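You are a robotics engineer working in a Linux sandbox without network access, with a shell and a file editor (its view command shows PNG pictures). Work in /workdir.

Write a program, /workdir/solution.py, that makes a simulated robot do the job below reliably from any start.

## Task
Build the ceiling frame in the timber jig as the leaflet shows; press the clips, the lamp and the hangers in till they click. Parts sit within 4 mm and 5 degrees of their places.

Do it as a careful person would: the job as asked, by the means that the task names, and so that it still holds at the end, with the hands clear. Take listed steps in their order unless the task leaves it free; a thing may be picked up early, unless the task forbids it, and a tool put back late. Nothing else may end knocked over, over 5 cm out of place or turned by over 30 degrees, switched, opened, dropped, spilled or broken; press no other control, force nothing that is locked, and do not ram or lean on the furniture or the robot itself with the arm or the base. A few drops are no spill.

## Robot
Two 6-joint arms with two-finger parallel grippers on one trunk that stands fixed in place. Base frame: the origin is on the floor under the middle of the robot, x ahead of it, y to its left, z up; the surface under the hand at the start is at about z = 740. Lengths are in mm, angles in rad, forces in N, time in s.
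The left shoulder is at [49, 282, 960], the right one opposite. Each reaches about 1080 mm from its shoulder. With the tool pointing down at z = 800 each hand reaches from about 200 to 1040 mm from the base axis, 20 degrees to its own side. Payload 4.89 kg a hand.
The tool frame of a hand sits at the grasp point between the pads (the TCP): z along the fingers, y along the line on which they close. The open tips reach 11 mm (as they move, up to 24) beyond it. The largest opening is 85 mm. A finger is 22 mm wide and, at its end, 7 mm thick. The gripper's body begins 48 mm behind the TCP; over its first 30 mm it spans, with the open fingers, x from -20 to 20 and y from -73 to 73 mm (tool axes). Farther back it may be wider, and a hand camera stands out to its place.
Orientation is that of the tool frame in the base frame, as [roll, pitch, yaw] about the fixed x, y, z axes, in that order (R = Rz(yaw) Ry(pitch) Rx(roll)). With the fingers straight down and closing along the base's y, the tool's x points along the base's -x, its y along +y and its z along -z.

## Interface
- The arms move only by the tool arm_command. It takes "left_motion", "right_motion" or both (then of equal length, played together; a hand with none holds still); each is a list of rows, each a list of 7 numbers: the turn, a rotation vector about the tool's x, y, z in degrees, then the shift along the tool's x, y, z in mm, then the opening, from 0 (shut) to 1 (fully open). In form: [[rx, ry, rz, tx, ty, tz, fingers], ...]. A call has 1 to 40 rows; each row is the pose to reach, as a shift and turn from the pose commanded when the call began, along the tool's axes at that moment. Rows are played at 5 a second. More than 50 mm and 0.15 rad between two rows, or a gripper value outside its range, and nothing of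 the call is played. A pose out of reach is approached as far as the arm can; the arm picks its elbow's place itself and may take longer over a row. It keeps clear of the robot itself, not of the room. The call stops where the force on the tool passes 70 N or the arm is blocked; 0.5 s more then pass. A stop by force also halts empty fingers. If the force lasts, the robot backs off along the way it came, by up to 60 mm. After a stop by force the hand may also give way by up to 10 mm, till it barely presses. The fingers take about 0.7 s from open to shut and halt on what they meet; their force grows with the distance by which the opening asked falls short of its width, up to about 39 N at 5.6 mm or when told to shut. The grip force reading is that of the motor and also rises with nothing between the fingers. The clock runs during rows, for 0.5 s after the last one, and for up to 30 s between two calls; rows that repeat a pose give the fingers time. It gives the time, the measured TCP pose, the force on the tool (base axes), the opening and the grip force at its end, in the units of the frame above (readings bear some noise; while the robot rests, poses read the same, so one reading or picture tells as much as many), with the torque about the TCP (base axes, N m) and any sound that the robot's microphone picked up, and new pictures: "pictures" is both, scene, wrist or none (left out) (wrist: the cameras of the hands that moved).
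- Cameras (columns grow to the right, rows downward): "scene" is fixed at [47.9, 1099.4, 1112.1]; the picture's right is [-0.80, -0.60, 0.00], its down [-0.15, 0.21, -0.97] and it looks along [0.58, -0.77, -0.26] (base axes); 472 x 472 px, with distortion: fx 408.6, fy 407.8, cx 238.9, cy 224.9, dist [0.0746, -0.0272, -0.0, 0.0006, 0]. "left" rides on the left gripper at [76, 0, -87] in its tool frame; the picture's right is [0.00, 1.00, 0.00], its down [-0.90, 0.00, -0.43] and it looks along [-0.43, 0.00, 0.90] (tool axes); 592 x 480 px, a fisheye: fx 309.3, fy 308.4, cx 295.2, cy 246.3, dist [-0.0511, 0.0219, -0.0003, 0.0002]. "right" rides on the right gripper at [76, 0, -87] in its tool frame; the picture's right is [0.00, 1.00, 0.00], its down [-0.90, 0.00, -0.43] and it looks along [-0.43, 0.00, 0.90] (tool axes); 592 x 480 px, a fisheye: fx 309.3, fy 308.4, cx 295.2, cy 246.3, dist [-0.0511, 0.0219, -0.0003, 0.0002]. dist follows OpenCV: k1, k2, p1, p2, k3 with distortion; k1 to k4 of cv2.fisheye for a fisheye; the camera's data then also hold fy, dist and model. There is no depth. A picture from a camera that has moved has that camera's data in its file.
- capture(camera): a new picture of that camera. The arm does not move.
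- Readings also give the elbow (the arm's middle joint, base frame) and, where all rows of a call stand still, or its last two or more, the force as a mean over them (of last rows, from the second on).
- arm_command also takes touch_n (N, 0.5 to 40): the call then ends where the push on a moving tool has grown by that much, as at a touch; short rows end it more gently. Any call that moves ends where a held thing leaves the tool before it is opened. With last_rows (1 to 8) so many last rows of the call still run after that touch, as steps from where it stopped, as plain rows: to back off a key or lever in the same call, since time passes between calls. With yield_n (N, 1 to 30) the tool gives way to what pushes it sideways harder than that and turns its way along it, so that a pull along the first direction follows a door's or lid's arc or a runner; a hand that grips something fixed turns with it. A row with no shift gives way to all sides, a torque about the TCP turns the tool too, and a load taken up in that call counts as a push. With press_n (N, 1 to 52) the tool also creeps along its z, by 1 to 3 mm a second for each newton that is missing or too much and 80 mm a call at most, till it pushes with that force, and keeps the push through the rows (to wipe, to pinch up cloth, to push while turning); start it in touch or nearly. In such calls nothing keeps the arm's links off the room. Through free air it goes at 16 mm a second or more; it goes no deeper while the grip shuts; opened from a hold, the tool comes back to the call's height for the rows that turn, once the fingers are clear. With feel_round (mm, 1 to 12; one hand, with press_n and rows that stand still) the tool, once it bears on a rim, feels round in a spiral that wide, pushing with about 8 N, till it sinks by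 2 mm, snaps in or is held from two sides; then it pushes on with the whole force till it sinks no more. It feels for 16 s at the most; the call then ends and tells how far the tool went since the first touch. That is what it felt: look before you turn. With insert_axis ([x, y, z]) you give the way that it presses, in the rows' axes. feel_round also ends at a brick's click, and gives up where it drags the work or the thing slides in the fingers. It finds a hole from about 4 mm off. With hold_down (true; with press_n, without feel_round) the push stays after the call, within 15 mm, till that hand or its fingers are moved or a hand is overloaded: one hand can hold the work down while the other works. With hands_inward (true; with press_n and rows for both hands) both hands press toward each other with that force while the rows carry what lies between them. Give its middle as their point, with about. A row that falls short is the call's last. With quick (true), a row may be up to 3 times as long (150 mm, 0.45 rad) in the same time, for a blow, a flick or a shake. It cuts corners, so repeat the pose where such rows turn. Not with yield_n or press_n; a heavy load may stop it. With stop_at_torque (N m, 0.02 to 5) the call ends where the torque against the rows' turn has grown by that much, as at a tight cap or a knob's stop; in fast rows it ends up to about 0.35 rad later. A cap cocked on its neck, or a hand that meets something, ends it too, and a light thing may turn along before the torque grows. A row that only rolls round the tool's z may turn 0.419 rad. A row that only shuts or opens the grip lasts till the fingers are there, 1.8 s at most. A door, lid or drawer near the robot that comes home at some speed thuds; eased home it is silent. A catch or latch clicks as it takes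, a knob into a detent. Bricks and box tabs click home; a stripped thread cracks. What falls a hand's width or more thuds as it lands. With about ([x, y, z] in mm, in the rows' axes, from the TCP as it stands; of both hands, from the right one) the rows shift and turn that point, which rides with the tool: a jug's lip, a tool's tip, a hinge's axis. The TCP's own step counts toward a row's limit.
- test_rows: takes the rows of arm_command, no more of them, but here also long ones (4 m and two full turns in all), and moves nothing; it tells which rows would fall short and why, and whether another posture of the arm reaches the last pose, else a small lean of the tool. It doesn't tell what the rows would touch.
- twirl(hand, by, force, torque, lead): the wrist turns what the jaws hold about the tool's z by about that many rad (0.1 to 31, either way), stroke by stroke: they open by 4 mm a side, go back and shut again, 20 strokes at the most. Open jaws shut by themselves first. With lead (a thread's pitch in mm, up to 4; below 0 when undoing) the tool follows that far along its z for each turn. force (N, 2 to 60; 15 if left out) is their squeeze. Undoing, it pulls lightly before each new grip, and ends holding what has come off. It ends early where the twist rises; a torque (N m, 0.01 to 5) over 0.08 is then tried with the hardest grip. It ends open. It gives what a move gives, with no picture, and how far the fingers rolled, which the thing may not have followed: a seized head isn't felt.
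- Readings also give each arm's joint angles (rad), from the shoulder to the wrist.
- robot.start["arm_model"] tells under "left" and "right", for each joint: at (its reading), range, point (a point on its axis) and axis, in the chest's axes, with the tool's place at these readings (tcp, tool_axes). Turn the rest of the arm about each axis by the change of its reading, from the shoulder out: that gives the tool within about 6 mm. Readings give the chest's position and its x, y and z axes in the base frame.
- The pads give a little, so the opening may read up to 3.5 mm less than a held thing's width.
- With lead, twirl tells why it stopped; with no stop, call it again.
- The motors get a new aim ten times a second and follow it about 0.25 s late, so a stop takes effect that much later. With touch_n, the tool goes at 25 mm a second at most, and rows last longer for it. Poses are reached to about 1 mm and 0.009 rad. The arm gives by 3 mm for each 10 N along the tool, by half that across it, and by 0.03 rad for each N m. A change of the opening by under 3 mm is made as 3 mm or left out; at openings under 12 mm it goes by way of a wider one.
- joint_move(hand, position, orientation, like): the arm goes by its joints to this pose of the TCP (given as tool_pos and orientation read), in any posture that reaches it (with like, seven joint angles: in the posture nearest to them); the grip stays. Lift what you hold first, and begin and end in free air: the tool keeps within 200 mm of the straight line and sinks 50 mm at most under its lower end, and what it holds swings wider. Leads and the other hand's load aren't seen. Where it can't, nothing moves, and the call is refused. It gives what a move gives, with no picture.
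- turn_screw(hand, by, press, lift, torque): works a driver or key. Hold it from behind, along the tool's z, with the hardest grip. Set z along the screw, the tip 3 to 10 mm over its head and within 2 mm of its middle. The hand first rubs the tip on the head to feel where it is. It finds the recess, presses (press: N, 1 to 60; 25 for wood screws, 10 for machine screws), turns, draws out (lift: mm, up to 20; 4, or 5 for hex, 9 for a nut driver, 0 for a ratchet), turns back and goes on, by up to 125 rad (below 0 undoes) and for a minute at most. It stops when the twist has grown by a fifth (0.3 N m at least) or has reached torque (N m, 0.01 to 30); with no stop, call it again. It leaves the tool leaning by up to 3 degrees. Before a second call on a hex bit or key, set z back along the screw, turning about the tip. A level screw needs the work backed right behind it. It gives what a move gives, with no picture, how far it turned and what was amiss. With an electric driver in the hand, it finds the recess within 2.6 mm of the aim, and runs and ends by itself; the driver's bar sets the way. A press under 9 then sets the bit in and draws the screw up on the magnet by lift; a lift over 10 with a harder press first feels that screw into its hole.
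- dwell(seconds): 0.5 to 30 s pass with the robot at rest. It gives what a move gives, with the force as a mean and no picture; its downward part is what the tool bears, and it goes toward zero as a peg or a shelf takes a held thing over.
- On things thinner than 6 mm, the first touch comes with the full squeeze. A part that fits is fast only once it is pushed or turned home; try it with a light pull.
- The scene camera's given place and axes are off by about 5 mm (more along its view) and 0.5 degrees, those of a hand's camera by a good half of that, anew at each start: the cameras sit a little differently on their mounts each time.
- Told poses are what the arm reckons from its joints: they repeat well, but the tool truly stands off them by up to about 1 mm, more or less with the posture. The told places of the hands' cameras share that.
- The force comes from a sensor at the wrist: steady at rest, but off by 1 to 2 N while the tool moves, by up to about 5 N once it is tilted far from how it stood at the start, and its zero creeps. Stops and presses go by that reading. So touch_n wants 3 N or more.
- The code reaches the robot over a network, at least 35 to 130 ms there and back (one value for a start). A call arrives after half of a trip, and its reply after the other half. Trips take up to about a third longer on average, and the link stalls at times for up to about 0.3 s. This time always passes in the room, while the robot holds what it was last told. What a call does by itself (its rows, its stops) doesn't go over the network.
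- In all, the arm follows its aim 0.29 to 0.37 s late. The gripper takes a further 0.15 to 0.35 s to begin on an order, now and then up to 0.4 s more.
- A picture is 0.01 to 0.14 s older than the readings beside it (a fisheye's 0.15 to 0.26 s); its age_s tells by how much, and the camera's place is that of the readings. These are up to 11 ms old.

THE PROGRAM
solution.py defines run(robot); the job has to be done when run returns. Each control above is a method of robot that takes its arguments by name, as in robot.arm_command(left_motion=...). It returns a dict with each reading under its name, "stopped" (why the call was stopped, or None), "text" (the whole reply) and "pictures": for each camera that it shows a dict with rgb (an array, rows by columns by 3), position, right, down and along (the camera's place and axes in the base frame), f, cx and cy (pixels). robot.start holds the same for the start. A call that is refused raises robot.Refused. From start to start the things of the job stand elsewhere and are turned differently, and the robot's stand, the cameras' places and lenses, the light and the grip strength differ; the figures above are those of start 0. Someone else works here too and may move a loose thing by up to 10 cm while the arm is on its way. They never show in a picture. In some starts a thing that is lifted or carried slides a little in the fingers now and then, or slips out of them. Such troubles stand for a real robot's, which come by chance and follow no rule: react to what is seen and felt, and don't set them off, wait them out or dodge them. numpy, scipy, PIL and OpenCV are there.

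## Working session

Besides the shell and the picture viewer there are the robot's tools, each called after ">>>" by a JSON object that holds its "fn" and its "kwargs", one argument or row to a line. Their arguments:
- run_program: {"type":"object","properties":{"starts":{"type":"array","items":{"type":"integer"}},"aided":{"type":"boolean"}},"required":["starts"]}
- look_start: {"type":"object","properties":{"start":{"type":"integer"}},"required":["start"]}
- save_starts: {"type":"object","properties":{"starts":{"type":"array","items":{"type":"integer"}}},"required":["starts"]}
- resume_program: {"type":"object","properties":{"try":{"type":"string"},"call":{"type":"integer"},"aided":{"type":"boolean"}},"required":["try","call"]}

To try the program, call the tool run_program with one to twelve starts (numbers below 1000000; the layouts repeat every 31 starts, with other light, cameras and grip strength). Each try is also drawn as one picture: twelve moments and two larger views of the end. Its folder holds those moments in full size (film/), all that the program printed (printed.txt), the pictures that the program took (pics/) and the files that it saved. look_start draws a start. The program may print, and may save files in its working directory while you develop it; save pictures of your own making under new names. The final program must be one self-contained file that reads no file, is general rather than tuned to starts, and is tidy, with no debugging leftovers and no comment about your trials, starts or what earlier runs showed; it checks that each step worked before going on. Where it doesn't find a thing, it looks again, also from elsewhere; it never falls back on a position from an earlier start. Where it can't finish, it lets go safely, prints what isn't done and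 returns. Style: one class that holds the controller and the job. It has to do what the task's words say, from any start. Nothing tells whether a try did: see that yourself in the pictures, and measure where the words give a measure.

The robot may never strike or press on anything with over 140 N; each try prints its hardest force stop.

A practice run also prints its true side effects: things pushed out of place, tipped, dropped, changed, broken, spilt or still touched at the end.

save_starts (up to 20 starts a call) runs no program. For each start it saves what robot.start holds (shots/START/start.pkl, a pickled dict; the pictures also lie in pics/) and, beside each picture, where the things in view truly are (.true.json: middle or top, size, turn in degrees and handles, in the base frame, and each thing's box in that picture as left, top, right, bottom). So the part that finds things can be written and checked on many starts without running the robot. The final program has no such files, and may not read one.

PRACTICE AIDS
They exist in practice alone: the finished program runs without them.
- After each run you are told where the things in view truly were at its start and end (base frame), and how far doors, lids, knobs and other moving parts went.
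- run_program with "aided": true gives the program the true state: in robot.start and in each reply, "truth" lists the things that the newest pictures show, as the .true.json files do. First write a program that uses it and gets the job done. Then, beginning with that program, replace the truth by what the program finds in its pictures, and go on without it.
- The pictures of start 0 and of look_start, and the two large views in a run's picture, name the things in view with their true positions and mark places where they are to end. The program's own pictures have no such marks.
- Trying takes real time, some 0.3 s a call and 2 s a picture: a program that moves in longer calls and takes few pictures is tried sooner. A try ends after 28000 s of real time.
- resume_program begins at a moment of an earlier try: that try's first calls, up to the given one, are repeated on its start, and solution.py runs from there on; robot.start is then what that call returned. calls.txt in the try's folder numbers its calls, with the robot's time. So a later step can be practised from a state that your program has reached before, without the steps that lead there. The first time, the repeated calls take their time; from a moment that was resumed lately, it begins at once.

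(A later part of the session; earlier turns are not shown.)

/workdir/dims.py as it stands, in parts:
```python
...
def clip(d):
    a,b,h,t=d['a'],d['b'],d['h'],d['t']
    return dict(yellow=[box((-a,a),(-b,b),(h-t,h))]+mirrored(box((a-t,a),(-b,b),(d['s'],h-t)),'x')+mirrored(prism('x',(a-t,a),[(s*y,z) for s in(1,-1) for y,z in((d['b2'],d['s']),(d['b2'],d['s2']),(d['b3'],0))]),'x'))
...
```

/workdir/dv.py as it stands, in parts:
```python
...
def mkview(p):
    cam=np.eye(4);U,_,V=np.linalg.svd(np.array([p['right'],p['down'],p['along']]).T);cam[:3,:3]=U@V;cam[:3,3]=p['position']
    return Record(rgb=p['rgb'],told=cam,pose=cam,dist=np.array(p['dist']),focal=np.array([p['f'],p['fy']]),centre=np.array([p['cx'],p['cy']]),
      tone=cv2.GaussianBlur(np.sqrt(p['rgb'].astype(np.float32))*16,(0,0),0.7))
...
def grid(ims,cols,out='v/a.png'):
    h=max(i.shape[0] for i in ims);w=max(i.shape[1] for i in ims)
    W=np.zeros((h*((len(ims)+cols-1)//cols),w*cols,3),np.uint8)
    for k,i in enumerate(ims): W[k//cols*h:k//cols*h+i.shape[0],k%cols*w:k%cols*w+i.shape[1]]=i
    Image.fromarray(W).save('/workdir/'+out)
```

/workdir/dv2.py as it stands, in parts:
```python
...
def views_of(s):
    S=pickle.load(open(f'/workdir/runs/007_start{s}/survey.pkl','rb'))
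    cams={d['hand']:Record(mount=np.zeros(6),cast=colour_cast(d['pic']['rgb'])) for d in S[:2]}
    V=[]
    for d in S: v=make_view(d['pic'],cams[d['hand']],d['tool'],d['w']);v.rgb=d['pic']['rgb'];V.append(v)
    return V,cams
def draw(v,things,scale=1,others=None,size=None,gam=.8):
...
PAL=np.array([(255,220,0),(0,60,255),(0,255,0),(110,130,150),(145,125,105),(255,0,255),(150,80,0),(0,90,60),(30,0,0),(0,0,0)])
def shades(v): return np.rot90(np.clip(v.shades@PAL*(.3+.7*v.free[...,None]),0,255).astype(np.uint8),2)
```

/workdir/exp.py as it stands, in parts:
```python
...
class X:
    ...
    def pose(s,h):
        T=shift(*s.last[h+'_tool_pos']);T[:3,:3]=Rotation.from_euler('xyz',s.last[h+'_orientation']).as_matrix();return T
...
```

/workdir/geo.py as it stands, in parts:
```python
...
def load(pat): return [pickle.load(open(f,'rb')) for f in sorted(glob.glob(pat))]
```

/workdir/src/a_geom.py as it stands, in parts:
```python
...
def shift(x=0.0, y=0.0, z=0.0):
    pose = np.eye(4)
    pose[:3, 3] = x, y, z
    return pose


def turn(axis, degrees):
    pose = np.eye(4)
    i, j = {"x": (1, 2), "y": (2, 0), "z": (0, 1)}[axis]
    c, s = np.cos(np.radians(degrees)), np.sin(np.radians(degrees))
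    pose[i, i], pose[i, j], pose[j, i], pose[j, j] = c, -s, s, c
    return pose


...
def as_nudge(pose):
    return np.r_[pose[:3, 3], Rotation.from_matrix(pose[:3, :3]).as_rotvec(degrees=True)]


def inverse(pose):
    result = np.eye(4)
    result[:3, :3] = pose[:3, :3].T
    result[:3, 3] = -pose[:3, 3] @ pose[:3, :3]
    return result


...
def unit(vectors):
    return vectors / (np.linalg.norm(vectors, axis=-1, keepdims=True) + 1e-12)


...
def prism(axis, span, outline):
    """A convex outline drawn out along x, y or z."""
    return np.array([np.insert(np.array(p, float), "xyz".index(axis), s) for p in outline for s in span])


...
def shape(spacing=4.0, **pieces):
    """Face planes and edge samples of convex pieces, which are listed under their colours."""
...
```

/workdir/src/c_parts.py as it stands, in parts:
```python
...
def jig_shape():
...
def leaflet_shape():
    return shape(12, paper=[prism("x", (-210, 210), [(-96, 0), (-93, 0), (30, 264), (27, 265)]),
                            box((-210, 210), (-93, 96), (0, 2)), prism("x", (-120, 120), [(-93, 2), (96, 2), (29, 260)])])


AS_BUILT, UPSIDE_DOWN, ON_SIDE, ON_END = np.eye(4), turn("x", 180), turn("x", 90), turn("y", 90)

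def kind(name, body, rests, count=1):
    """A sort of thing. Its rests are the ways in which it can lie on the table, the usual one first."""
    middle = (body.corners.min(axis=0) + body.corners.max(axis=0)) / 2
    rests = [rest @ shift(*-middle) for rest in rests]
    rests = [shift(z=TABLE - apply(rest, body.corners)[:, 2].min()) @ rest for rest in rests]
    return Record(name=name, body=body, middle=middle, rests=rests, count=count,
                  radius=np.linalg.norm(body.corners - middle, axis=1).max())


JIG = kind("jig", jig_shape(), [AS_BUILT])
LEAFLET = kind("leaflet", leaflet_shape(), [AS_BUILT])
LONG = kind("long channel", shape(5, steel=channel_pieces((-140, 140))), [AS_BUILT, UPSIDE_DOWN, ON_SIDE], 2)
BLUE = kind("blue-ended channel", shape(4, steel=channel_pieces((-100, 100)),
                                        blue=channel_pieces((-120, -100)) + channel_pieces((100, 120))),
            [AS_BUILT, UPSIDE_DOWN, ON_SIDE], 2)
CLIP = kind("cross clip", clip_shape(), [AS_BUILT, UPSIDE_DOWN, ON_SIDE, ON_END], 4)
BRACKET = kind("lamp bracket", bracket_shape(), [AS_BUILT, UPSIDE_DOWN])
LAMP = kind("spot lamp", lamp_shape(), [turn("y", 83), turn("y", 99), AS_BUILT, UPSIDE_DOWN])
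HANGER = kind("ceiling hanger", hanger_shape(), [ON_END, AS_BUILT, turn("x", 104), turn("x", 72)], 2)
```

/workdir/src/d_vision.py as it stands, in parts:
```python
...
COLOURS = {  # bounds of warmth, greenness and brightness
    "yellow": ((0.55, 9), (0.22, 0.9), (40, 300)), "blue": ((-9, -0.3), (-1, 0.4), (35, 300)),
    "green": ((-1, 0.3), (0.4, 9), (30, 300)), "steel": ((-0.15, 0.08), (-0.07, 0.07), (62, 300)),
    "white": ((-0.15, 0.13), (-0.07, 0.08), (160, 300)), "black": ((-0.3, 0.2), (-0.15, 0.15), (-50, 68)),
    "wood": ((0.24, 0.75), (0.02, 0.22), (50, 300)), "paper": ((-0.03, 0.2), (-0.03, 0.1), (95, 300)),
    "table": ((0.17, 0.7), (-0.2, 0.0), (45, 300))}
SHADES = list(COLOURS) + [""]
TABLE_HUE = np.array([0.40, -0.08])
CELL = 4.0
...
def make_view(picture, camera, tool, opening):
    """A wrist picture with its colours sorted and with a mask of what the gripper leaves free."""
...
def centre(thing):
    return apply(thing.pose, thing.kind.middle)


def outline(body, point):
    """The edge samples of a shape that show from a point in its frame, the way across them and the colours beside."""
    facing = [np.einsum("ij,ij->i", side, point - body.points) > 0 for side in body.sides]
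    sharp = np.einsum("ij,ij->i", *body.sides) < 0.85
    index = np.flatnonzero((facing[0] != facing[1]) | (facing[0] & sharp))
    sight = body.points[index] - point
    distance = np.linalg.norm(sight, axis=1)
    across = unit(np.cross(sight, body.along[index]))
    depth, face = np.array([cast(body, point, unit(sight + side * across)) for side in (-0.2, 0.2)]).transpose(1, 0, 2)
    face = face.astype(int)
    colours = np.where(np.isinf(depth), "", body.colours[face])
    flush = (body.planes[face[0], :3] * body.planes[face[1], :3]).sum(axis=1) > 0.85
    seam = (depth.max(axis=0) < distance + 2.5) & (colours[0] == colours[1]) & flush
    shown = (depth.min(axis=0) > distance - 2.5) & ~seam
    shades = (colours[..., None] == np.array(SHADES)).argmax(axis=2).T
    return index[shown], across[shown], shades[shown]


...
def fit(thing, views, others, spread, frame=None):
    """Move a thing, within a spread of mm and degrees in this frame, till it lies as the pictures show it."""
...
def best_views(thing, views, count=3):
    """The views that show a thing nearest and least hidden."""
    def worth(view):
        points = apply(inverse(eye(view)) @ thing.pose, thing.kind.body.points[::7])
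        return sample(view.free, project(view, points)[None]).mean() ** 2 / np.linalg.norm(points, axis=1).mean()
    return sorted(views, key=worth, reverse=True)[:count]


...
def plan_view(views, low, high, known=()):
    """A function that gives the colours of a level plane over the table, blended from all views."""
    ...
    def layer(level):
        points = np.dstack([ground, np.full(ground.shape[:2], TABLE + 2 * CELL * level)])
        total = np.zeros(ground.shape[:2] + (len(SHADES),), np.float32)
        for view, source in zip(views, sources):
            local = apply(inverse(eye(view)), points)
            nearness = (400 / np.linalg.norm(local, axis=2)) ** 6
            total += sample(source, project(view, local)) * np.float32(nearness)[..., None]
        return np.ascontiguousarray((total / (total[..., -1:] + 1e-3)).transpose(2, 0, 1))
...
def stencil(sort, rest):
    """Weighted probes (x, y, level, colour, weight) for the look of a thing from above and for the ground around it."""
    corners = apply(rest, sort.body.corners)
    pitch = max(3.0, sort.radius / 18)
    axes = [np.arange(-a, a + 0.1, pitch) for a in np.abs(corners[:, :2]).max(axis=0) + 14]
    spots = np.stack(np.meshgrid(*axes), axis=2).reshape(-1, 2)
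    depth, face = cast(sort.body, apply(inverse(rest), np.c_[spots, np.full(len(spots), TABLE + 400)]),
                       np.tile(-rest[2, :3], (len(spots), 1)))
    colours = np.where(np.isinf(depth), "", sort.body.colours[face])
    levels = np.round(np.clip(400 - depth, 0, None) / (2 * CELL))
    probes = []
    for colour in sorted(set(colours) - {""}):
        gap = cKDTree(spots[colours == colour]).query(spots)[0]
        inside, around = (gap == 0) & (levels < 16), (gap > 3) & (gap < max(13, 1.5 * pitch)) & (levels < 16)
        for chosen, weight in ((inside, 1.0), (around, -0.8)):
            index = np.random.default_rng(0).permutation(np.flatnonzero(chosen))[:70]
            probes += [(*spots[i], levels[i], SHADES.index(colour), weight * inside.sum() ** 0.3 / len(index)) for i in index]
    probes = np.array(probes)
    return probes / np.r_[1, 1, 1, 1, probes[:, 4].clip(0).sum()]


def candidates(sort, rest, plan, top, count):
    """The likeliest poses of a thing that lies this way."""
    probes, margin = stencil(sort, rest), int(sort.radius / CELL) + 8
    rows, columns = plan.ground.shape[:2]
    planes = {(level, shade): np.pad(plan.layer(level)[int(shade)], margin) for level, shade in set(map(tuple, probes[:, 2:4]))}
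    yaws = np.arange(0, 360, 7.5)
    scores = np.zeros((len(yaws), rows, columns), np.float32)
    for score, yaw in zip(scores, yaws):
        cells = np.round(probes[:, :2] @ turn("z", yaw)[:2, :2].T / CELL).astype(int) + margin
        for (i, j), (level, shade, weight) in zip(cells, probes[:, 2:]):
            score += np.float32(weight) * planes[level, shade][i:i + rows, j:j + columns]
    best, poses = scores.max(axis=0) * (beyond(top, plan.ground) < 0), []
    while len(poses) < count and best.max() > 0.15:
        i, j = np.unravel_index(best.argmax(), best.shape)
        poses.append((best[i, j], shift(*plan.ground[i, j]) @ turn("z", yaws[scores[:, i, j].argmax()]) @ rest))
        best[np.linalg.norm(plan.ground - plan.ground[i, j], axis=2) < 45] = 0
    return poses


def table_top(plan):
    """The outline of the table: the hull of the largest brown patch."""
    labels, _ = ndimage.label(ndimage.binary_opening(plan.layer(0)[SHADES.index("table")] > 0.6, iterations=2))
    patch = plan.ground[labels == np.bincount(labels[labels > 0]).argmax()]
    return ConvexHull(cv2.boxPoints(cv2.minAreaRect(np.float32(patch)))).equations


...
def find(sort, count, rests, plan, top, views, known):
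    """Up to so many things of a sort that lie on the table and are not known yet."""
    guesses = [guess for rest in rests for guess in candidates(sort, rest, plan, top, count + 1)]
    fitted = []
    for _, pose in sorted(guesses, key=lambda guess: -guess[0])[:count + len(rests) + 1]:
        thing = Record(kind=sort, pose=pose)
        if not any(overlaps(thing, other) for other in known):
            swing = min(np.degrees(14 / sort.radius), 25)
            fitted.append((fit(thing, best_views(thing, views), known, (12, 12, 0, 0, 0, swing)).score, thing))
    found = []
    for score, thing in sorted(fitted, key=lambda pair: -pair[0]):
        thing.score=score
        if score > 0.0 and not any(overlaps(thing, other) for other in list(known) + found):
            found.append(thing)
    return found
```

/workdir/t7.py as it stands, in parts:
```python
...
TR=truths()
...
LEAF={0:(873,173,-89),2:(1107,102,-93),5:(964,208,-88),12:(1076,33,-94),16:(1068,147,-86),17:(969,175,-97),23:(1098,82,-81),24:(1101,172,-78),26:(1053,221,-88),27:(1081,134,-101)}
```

```bash
cd /workdir; python - <<'E'
s=open('src/c_parts.py').read()
s=s.replace('''    return shape(12, paper=[prism("x", (-210, 210), [(-96, 0), (-93, 0), (30, 264), (27, 265)]),
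                            box((-210, 210), (-93, 96), (0, 2)), prism("x", (-120, 120), [(-93, 2), (96, 2), (29, 260)])])''','''    return shape(12, paper=[prism("x", (-210, 210), [(-96, 0), (-93, 0), (30, 264), (27, 265)])],
                 unseen=[box((-210, 210), (-93, 96), (0, 2)), prism("x", (-120, 120), [(-91, 2), (96, 2), (30, 260)])])''')
open('src/c_parts.py','w').write(s)
s=open('src/d_vision.py').read()
s=s.replace('''SHADES = list(COLOURS) + [""]''','''SHADES = list(COLOURS) + ["unseen"]''')
s=s.replace('''colours = np.where(np.isinf(depth), "", body.colours[face])''','''colours = np.where(np.isinf(depth), "unseen", body.colours[face])''')
s=s.replace('''    for colour in sorted(set(colours) - {""}):''','''    for colour in sorted(set(colours) & set(COLOURS)):''')
s=s.replace('''        inside, around = (gap == 0) & (levels < 16), (gap > 3) & (gap < max(13, 1.5 * pitch)) & (levels < 16)''','''        usable = (levels < 16) & (colours != "unseen")
        inside, around = usable & (gap == 0), usable & (gap > 3) & (gap < max(13, 2.5 * pitch))''')
s=s.replace('''    while len(poses) < count and best.max() > 0.15:
        i, j = np.unravel_index(best.argmax(), best.shape)
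        poses.append((best[i, j], shift(*plan.ground[i, j]) @ turn("z", yaws[scores[:, i, j].argmax()]) @ rest))
        best[np.linalg.norm(plan.ground - plan.ground[i, j], axis=2) < 45] = 0
    return poses''','''    for _ in range(count):
        i, j = np.unravel_index(best.argmax(), best.shape)
        first = scores[:, i, j].argmax()
        second = np.where(np.abs(np.sin(np.radians(yaws - yaws[first]))) > 0.7, scores[:, i, j], 0).argmax()
        poses += [(scores[k, i, j], shift(*plan.ground[i, j]) @ turn("z", yaws[k]) @ rest) for k in (first, second)
                  if best[i, j] > 0.15 and scores[k, i, j] > 0.75 * best[i, j]]
        best[np.linalg.norm(plan.ground - plan.ground[i, j], axis=2) < 45] = 0
    return poses''')
s=s.replace('''    for _, pose in sorted(guesses, key=lambda guess: -guess[0])[:count + len(rests) + 1]:''','''    for likeness, pose in sorted(guesses, key=lambda guess: -guess[0])[:2 * (count + len(rests))]:''')
s=s.replace('''            fitted.append((fit(thing, best_views(thing, views), known, (12, 12, 0, 0, 0, swing)).score, thing))''','''            score = fit(thing, best_views(thing, views), known, (12, 12, 0, 0, 0, swing)).score
            fitted.append((score ** 0.7 * likeness ** 0.3, thing)); thing.info=(likeness,score)''')
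open('src/d_vision.py','w').write(s)
E
cat > t11.py <<'E'
from dv2 import *
for s in map(int,sys.argv[1:]):
    t0=time.time();V,c=views_of(s);plan=plan_view(V,(250,-800),(1500,1000));top=table_top(plan);known=[];o=[]
    for K in (JIG,LEAFLET,BLUE,CLIP,BRACKET,HANGER,LAMP,LONG):
        F=find(K,K.count,K.rests[:1],plan,top,V,known);known+=F[:K.count];o.append(K.name[:3])
        for k,t in enumerate(F):
            tr=[(c,y) for n,c,y,_ in TR[s] if n==K.name]+([(np.array(LEAF[s]),LEAF[s][2])] if K is LEAFLET and s in LEAF else [])
            p=centre(t);yaw=np.degrees(np.arctan2(t.pose[1,0],t.pose[0,0]));bad=True
            if tr: c,y=min(tr,key=lambda a:np.linalg.norm(a[0][:2]-p[:2]));bad=np.linalg.norm(p[:2]-c[:2])>8 or (K not in(LAMP,HANGER) and abs((yaw-y+90)%180-90)>2)
            o.append(('|' if k==K.count else '')+'%.0f'%(100*t.score)+('!(%.0f,%.0f,%.0f)'%(*p[:2],yaw) if bad and k<K.count and K is not JIG else ''))
        if len(F)<K.count: o.append('MISSING')
    print(s,'%.0fs'%(time.time()-t0),*o);pickle.dump([(t.kind.name,t.pose) for t in known],open(f'v/found{s}.pkl','wb'))
E
export OMP_NUM_THREADS=1 OPENBLAS_NUM_THREADS=1; python t11.py 0 2 5 8 23 24 > o1 & python t11.py 12 16 17 19 26 27 > o2; wait; cat o1 o2
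```

```text
0 10s jig 83 lea 69 |43 blu 79 75 |39 cro 85 83 80 67 lam 76 cei 48 48 spo 58 |26 lon 79 75
2 10s jig 71 lea 78 |36 blu 81 69 |32 cro 79 75 75 74 |18 lam 64 cei 40 38 spo 54 |15 lon 72 68
5 10s jig 78 lea 71 blu 78 76 |35 cro 82 80 79 73 |23 lam 71 cei 50 45 spo 56 |26 lon 75 73
8 10s jig 75 lea 82!(1186,86,-89) blu 87 66 |39 cro 81 72 71 69 lam 62 cei 54 39 spo 48 |10 lon 81 74
23 10s jig 75 lea 59!(1084,148,-81) blu 78 71 |35 cro 74 70 64 64 |22 lam 64 |43 cei 47 41 |29 spo 50 lon 77 72
24 8s jig 77 lea 74 blu 81 41!(968,627,112) cro 20!(979,787,-4) MISSING lam MISSING cei 45 MISSING spo 30!(1023,520,-0) lon 79 MISSING
12 9s jig 73 lea 56!(1195,-128,-15) |32 blu 78 70 |38 cro 78 78 77 74 |23 lam 68 cei 46 46 spo 60 lon 74 71
16 10s jig 77 lea 60!(1192,34,3) |44 blu 84 81 |37 cro 84 81 80 78 |21 lam 72 cei 42 39 spo 61 lon 77 69
17 10s jig 77 lea 67 blu 81 74 |35 cro 82 78 78 77 |27 lam 69 |37 cei 56 53 spo 62 |31 lon 75 71
19 9s jig 79 lea 82!(1140,62,-92) blu 76 75 |33 cro 79 77 74 73 |19 lam 72 cei 44 40 spo 49 lon 73 69
26 9s jig 67 lea 75 blu 72 71 |36 cro 82 82 80 77 |19 lam 68 |32 cei 46 46 spo 55 lon 80 75
27 9s jig 73 lea 41!(1201,264,-178) blu 79 74 |37 cro 78 75 75 69 |18 lam 64 |35 cei 50 48 spo 56 |19 lon 90 75
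```

```bash
cd /workdir; cat > t12.py <<'E'
from dv2 import *
ims=[]
for s in (24,12,27):
  V,c=views_of(s);plan=plan_view(V,(250,-800),(1500,1000));top=table_top(plan);print(top)
  print([(round(float(a),2),p[:2,3].round(),round(np.degrees(np.arctan2(p[1,0],p[0,0])))) for a,p in candidates(LEAFLET,LEAFLET.rests[0],plan,top,3)],LEAF[s])
  P=PAL.copy();P[8]=(120,40,40)
  ims+=[np.rot90(np.clip(plan.layer(l).transpose(1,2,0)@P,0,255).astype(np.uint8),2) for l in (0,6,12)]
grid(ims,3)
E
python t12.py
```

```text
[[   -0.    -1.    -4.]
 [    1.    -0. -1270.]
 [   -1.     0.   570.]
 [   -0.     1.  -804.]]
[(0.63, array([1170.,  304.]), -165), (0.61, array([1110.,  180.]), -75), (0.56, array([1126.,  292.]), -165)] (1101, 172, -78)
[[   -0.    -1.  -604.]
 [    1.    -0. -1222.]
 [   -1.     0.   522.]
 [   -0.     1.  -700.]]
[(0.62, array([1118.,  140.]), 172), (0.57, array([1174., -116.]), -15), (0.56, array([1202.,  128.]), 172)] (1076, 33, -94)
[[   -1.       0.     565.86]
 [    0.       1.    -847.76]
 [   -0.      -1.    -451.95]
 [    1.      -0.   -1267.32]]
[(0.62, array([1150.,  256.]), 180), (0.57, array([1198.,  256.]), 180), (0.55, array([1106.,  208.]), -105)] (1081, 134, -101)
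```

View /workdir/v/a.png

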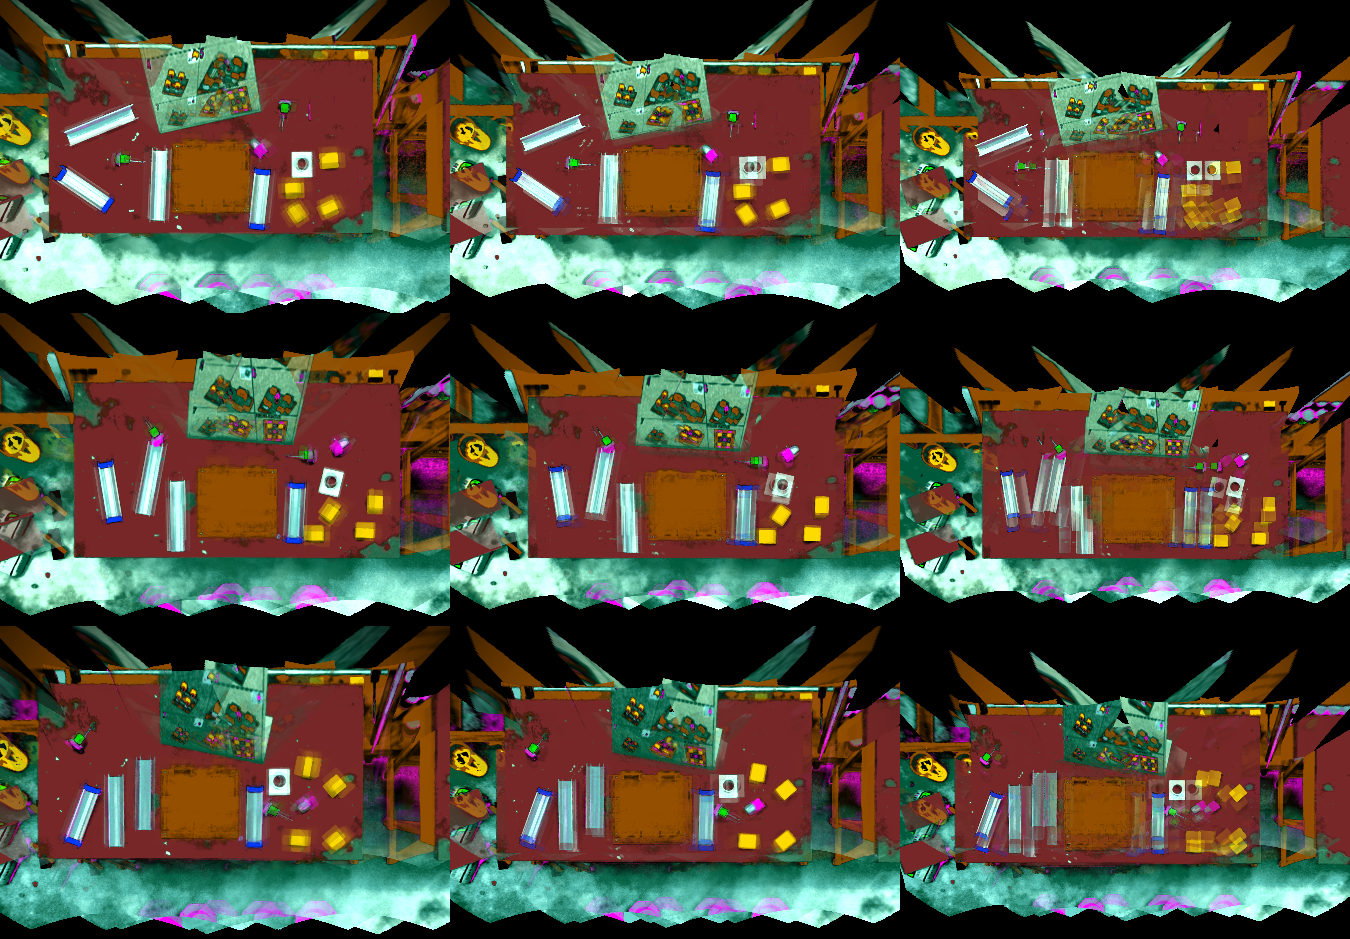

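```bash
cd /workdir; python - <<'E'
s=open('src/c_parts.py').read()
s=s.replace("def kind(name, body, rests, count=1):","def kind(name, body, rests, count=1, yaws=(0, 360)):")
s=s.replace("rests=rests, count=count,\n","rests=rests, count=count, yaws=np.arange(*yaws, 7.5),\n")
s=s.replace('''JIG = kind("jig", jig_shape(), [AS_BUILT])''','''JIG = kind("jig", jig_shape(), [AS_BUILT], yaws=(-90, 90))''')
s=s.replace('''leaflet_shape(), [AS_BUILT])''','''leaflet_shape(), [AS_BUILT], yaws=(-135, -44))''')
open('src/c_parts.py','w').write(s)
s=open('src/d_vision.py').read()
s=s.replace("    yaws = np.arange(0, 360, 7.5)\n","    yaws = sort.yaws\n")
s=s.replace('''    labels, _ = ndimage.label(ndimage.binary_opening(plan.layer(0)[SHADES.index("table")] > 0.6, iterations=2))
    patch = plan.ground[labels == np.bincount(labels[labels > 0]).argmax()]''','''    brown = ndimage.binary_opening(plan.layer(0)[SHADES.index("table")] > 0.6, iterations=3)
    labels = ndimage.label(ndimage.binary_dilation(brown | jig_top, iterations=8))[0] * brown
    patch = plan.ground[labels == np.bincount(labels[brown]).argmax()]''').replace(" | jig_top","")
s=s.replace('''    for colour in sorted(set(colours) & set(COLOURS)):
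        gap = cKDTree(spots[colours == colour]).query(spots)[0]
        usable = (levels < 16) & (colours != "unseen")
        inside, around = usable & (gap == 0), usable & (gap > 3) & (gap < max(13, 2.5 * pitch))
        for chosen, weight in ((inside, 1.0), (around, -0.8)):
            index = np.random.default_rng(0).permutation(np.flatnonzero(chosen))[:70]
            probes += [(*spots[i], levels[i], SHADES.index(colour), weight * inside.sum() ** 0.3 / len(index)) for i in index]''','''    usable = (levels < 16) & (colours != "unseen")
    groups = [(colour, colours == colour, (1.0, -0.8)) for colour in COLOURS if colour in colours]
    for colour, patch, weights in groups + [("table", np.isfinite(depth), (-0.4, 0.4))]:
        gap = cKDTree(spots[patch]).query(spots)[0]
        for chosen, weight in zip((patch, (gap > 3) & (gap < max(13, 2.5 * pitch))), weights):
            index = np.random.default_rng(0).permutation(np.flatnonzero(chosen & usable))[:60]
            probes += [(*spots[i], levels[i], SHADES.index(colour), weight * patch.sum() ** 0.3 / len(index)) for i in index]''')
s=s.replace("np.abs(corners[:, :2]).max(axis=0) + 14]","np.abs(corners[:, :2]).max(axis=0) + max(13, 2.5 * pitch)]")
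s=s.replace("int(sort.radius / CELL) + 8","int(1.3 * sort.radius / CELL) + 8")
open('src/d_vision.py','w').write(s)
E
export OMP_NUM_THREADS=1 OPENBLAS_NUM_THREADS=1; python t11.py 0 2 5 8 23 24 > o1 & python t11.py 12 16 17 19 26 27 > o2; wait; cat o1 o2
```

```text
0 10s jig 82 lea 67 |41 blu 79 74 |39 cro 84 82 78 66 lam 78 cei 50 49 spo 59 |26 lon 78 74
2 11s jig 68 lea 77 blu 82 68 |34 cro 78 74 74 73 |20 lam 66 |59 cei 40 39 spo 55 |14 lon 71 67
5 11s jig 76 lea 72 blu 77 77 |33 cro 80 79 78 72 |20 lam 74 |40 cei 51 44 spo 57 |26 lon 75 72
8 11s jig 71 lea 81!(1186,86,-89) blu 88 67 |40 cro 80 72 70 67 lam 63 cei 54 40 spo 47!(1031,-239,141) |10 lon 81 73
23 11s jig 71 lea 75 blu 78 70 |38 cro 73 69 63 63 |23 lam 66 cei 48 42 spo 50 lon 76 71
24 11s jig 73 lea 75 blu 81 80 |41 cro 77 73 73 70 |23 lam 68 cei 45 41 spo 56 |27 lon 80 78
12 11s jig 71 lea 69 blu 79 70 |37 cro 77 77 76 74 |22 lam 71 cei 46 45 |23 spo 61 |40 lon 73 68
16 11s jig 73 lea 64 |31 blu 85 82 |39 cro 82 81 79 77 |22 lam 73 |69 cei 45 43 spo 63 lon 77 71
17 11s jig 76 lea 65 blu 82 76 |32 cro 81 78 76 75 |23 lam 72 |35 cei 57 54 spo 62 |30 lon 72 71
19 11s jig 75 lea 81!(1140,62,-92) blu 77 76 |35 cro 78 76 74 72 |19 lam 74 cei 45 40 spo 49 |18 lon 72 69
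26 11s jig 64 lea 74 blu 72 72 |36 cro 82 80 79 76 |20 lam 69 cei 46 45 spo 56 lon 79 74
27 11s jig 70 lea 67 blu 79 75 |42 cro 76 75 74 68 |28 lam 66 |60 cei 51 48 spo 56 |20 lon 89 73
```

```bash
cd /workdir; python - <<'E'
s=open('src/d_vision.py').read()
s=s.replace('''            score = fit(thing, best_views(thing, views), known, (12, 12, 0, 0, 0, swing)).score
            fitted.append((score ** 0.7 * likeness ** 0.3, thing)); thing.info=(likeness,score)''','''            seen = fit(thing, best_views(thing, views), known, (12, 12, 0, 0, 0, swing))
            fitted.append((seen.score ** 0.7 * likeness ** 0.3 * min(seen.share / 0.5, 1), thing))''')
open('src/d_vision.py','w').write(s)
E
cat > t13.py <<'E'
from dv2 import *
D=[pickle.load(open(f,'rb')) for f in sorted(glob.glob('runs/005_start0/snap*.pkl'))]
cams=[Record(mount=np.array([1.8,-.4,1.5,-.29,.15,-.26]),cast=np.array([.02,.03])),Record(mount=np.array([.1,-.1,1.5,-.34,.1,0]),cast=np.array([.01,.01]))]
S=[make_view(d['pic'],cams[k>=15],d['tool'],85) for k,d in enumerate(D)]
ims=[]
for K,P,V,sp in ((HANGER,shift(605,326)@turn('z',-28)@HANGER.rests[0],S[8:12],(6,6,0,0,0,8)),(LAMP,shift(795,-327)@turn('z',-92)@LAMP.rests[0],S[18:22],(14,14,0,0,0,15))):
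    t=Record(kind=K,pose=P);t0=time.time();print(fit(t,V,[],sp),centre(t),time.time()-t0)
    for v in V:
        u=Record(kind=K,pose=t.pose);print(fit(u,[v],[],(6,6,0,0,0,8)),as_nudge(inverse(t.pose)@u.pose))
    ims+=[draw(v,[t],3,size=440,gam=.6) for v in V]
    for v in V:
        v.tone=np.sqrt(np.clip(v.shades@PAL,0,255)).astype(np.float32)*16;ims.append(draw(v,[t],3,size=440))
grid(ims,4)
E
python t13.py
```

```text
Traceback (most recent call last):
  File "/workdir/t13.py", line 4, in <module>
    S=[make_view(d['pic'],cams[k>=15],d['tool'],85) for k,d in enumerate(D)]
                                      ~^^^^^^^^
KeyError: 'tool'
```

```bash
cd /workdir; cat >> dv2.py <<'E'
def tool_of(p):
    z=np.array([-.43,0,.9]);z=unit(z);M=shift(76,0,-87);M[:3,:3]=np.array([[0,1,0],np.cross(z,[0,1,0]),z]).T
    return mkview(p).told@inverse(M)
E
sed -i "s/d\['tool'\],85/tool_of(d['pic']),85/" t13.py; python t13.py
```

```text
namespace(edges=np.float64(0.6861051115910727), colours=np.float64(0.6210788145284347), share=np.float64(1.0), score=np.float64(0.6527827734774279)) [604.75 327.42 756.  ] 0.14319610595703125
namespace(edges=np.float64(0.8138801261829653), colours=np.float64(0.6950443744020669), share=np.float64(1.0), score=np.float64(0.7521188756713358)) [-0.   -0.06  0.63 -0.05  0.    0.  ]
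namespace(edges=np.float64(0.7214484679665738), colours=np.float64(0.5695575467289864), share=np.float64(0.9472295514511874), score=np.float64(0.641019827701474)) [-0.    0.09 -0.17 -0.29  0.   -0.  ]
namespace(edges=np.float64(0.7043010752688172), colours=np.float64(0.6578698014551999), share=np.float64(1.0), score=np.float64(0.6806896565629454)) [ 0.    0.17  0.02  0.21 -0.   -0.  ]
namespace(edges=np.float64(0.7800586510263929), colours=np.float64(0.6371098854881551), share=np.float64(1.0), score=np.float64(0.7049702673371906)) [ 0.   -0.3  -0.18 -0.16 -0.    0.  ]
namespace(edges=np.float64(0.4943820224719101), colours=np.float64(0.512282280830097), share=np.float64(1.0), score=np.float64(0.5032525708561322)) [ 808.54 -329.74  766.41] 0.11122703552246094
namespace(edges=np.float64(0.5885416666666666), colours=np.float64(0.6133093635616755), share=np.float64(1.0), score=np.float64(0.6007978986421816)) [-0.    1.63 -0.04  1.3   0.   -0.16]
namespace(edges=np.float64(0.6266666666666667), colours=np.float64(0.440958932577663), share=np.float64(1.0), score=np.float64(0.525675055918897)) [ 0.01  0.88  0.08  0.62  0.   -0.08]
namespace(edges=np.float64(0.6423841059602649), colours=np.float64(0.5692920648276786), share=np.float64(1.0), score=np.float64(0.6047347964972757)) [-0.3   2.05 -2.47  1.51  0.   -0.19]
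namespace(edges=np.float64(0.6711111111111111), colours=np.float64(0.414140331969955), share=np.float64(1.0), score=np.float64(0.5271946304205696)) [ 0.1   0.39  0.82  1.05  0.   -0.13]
```

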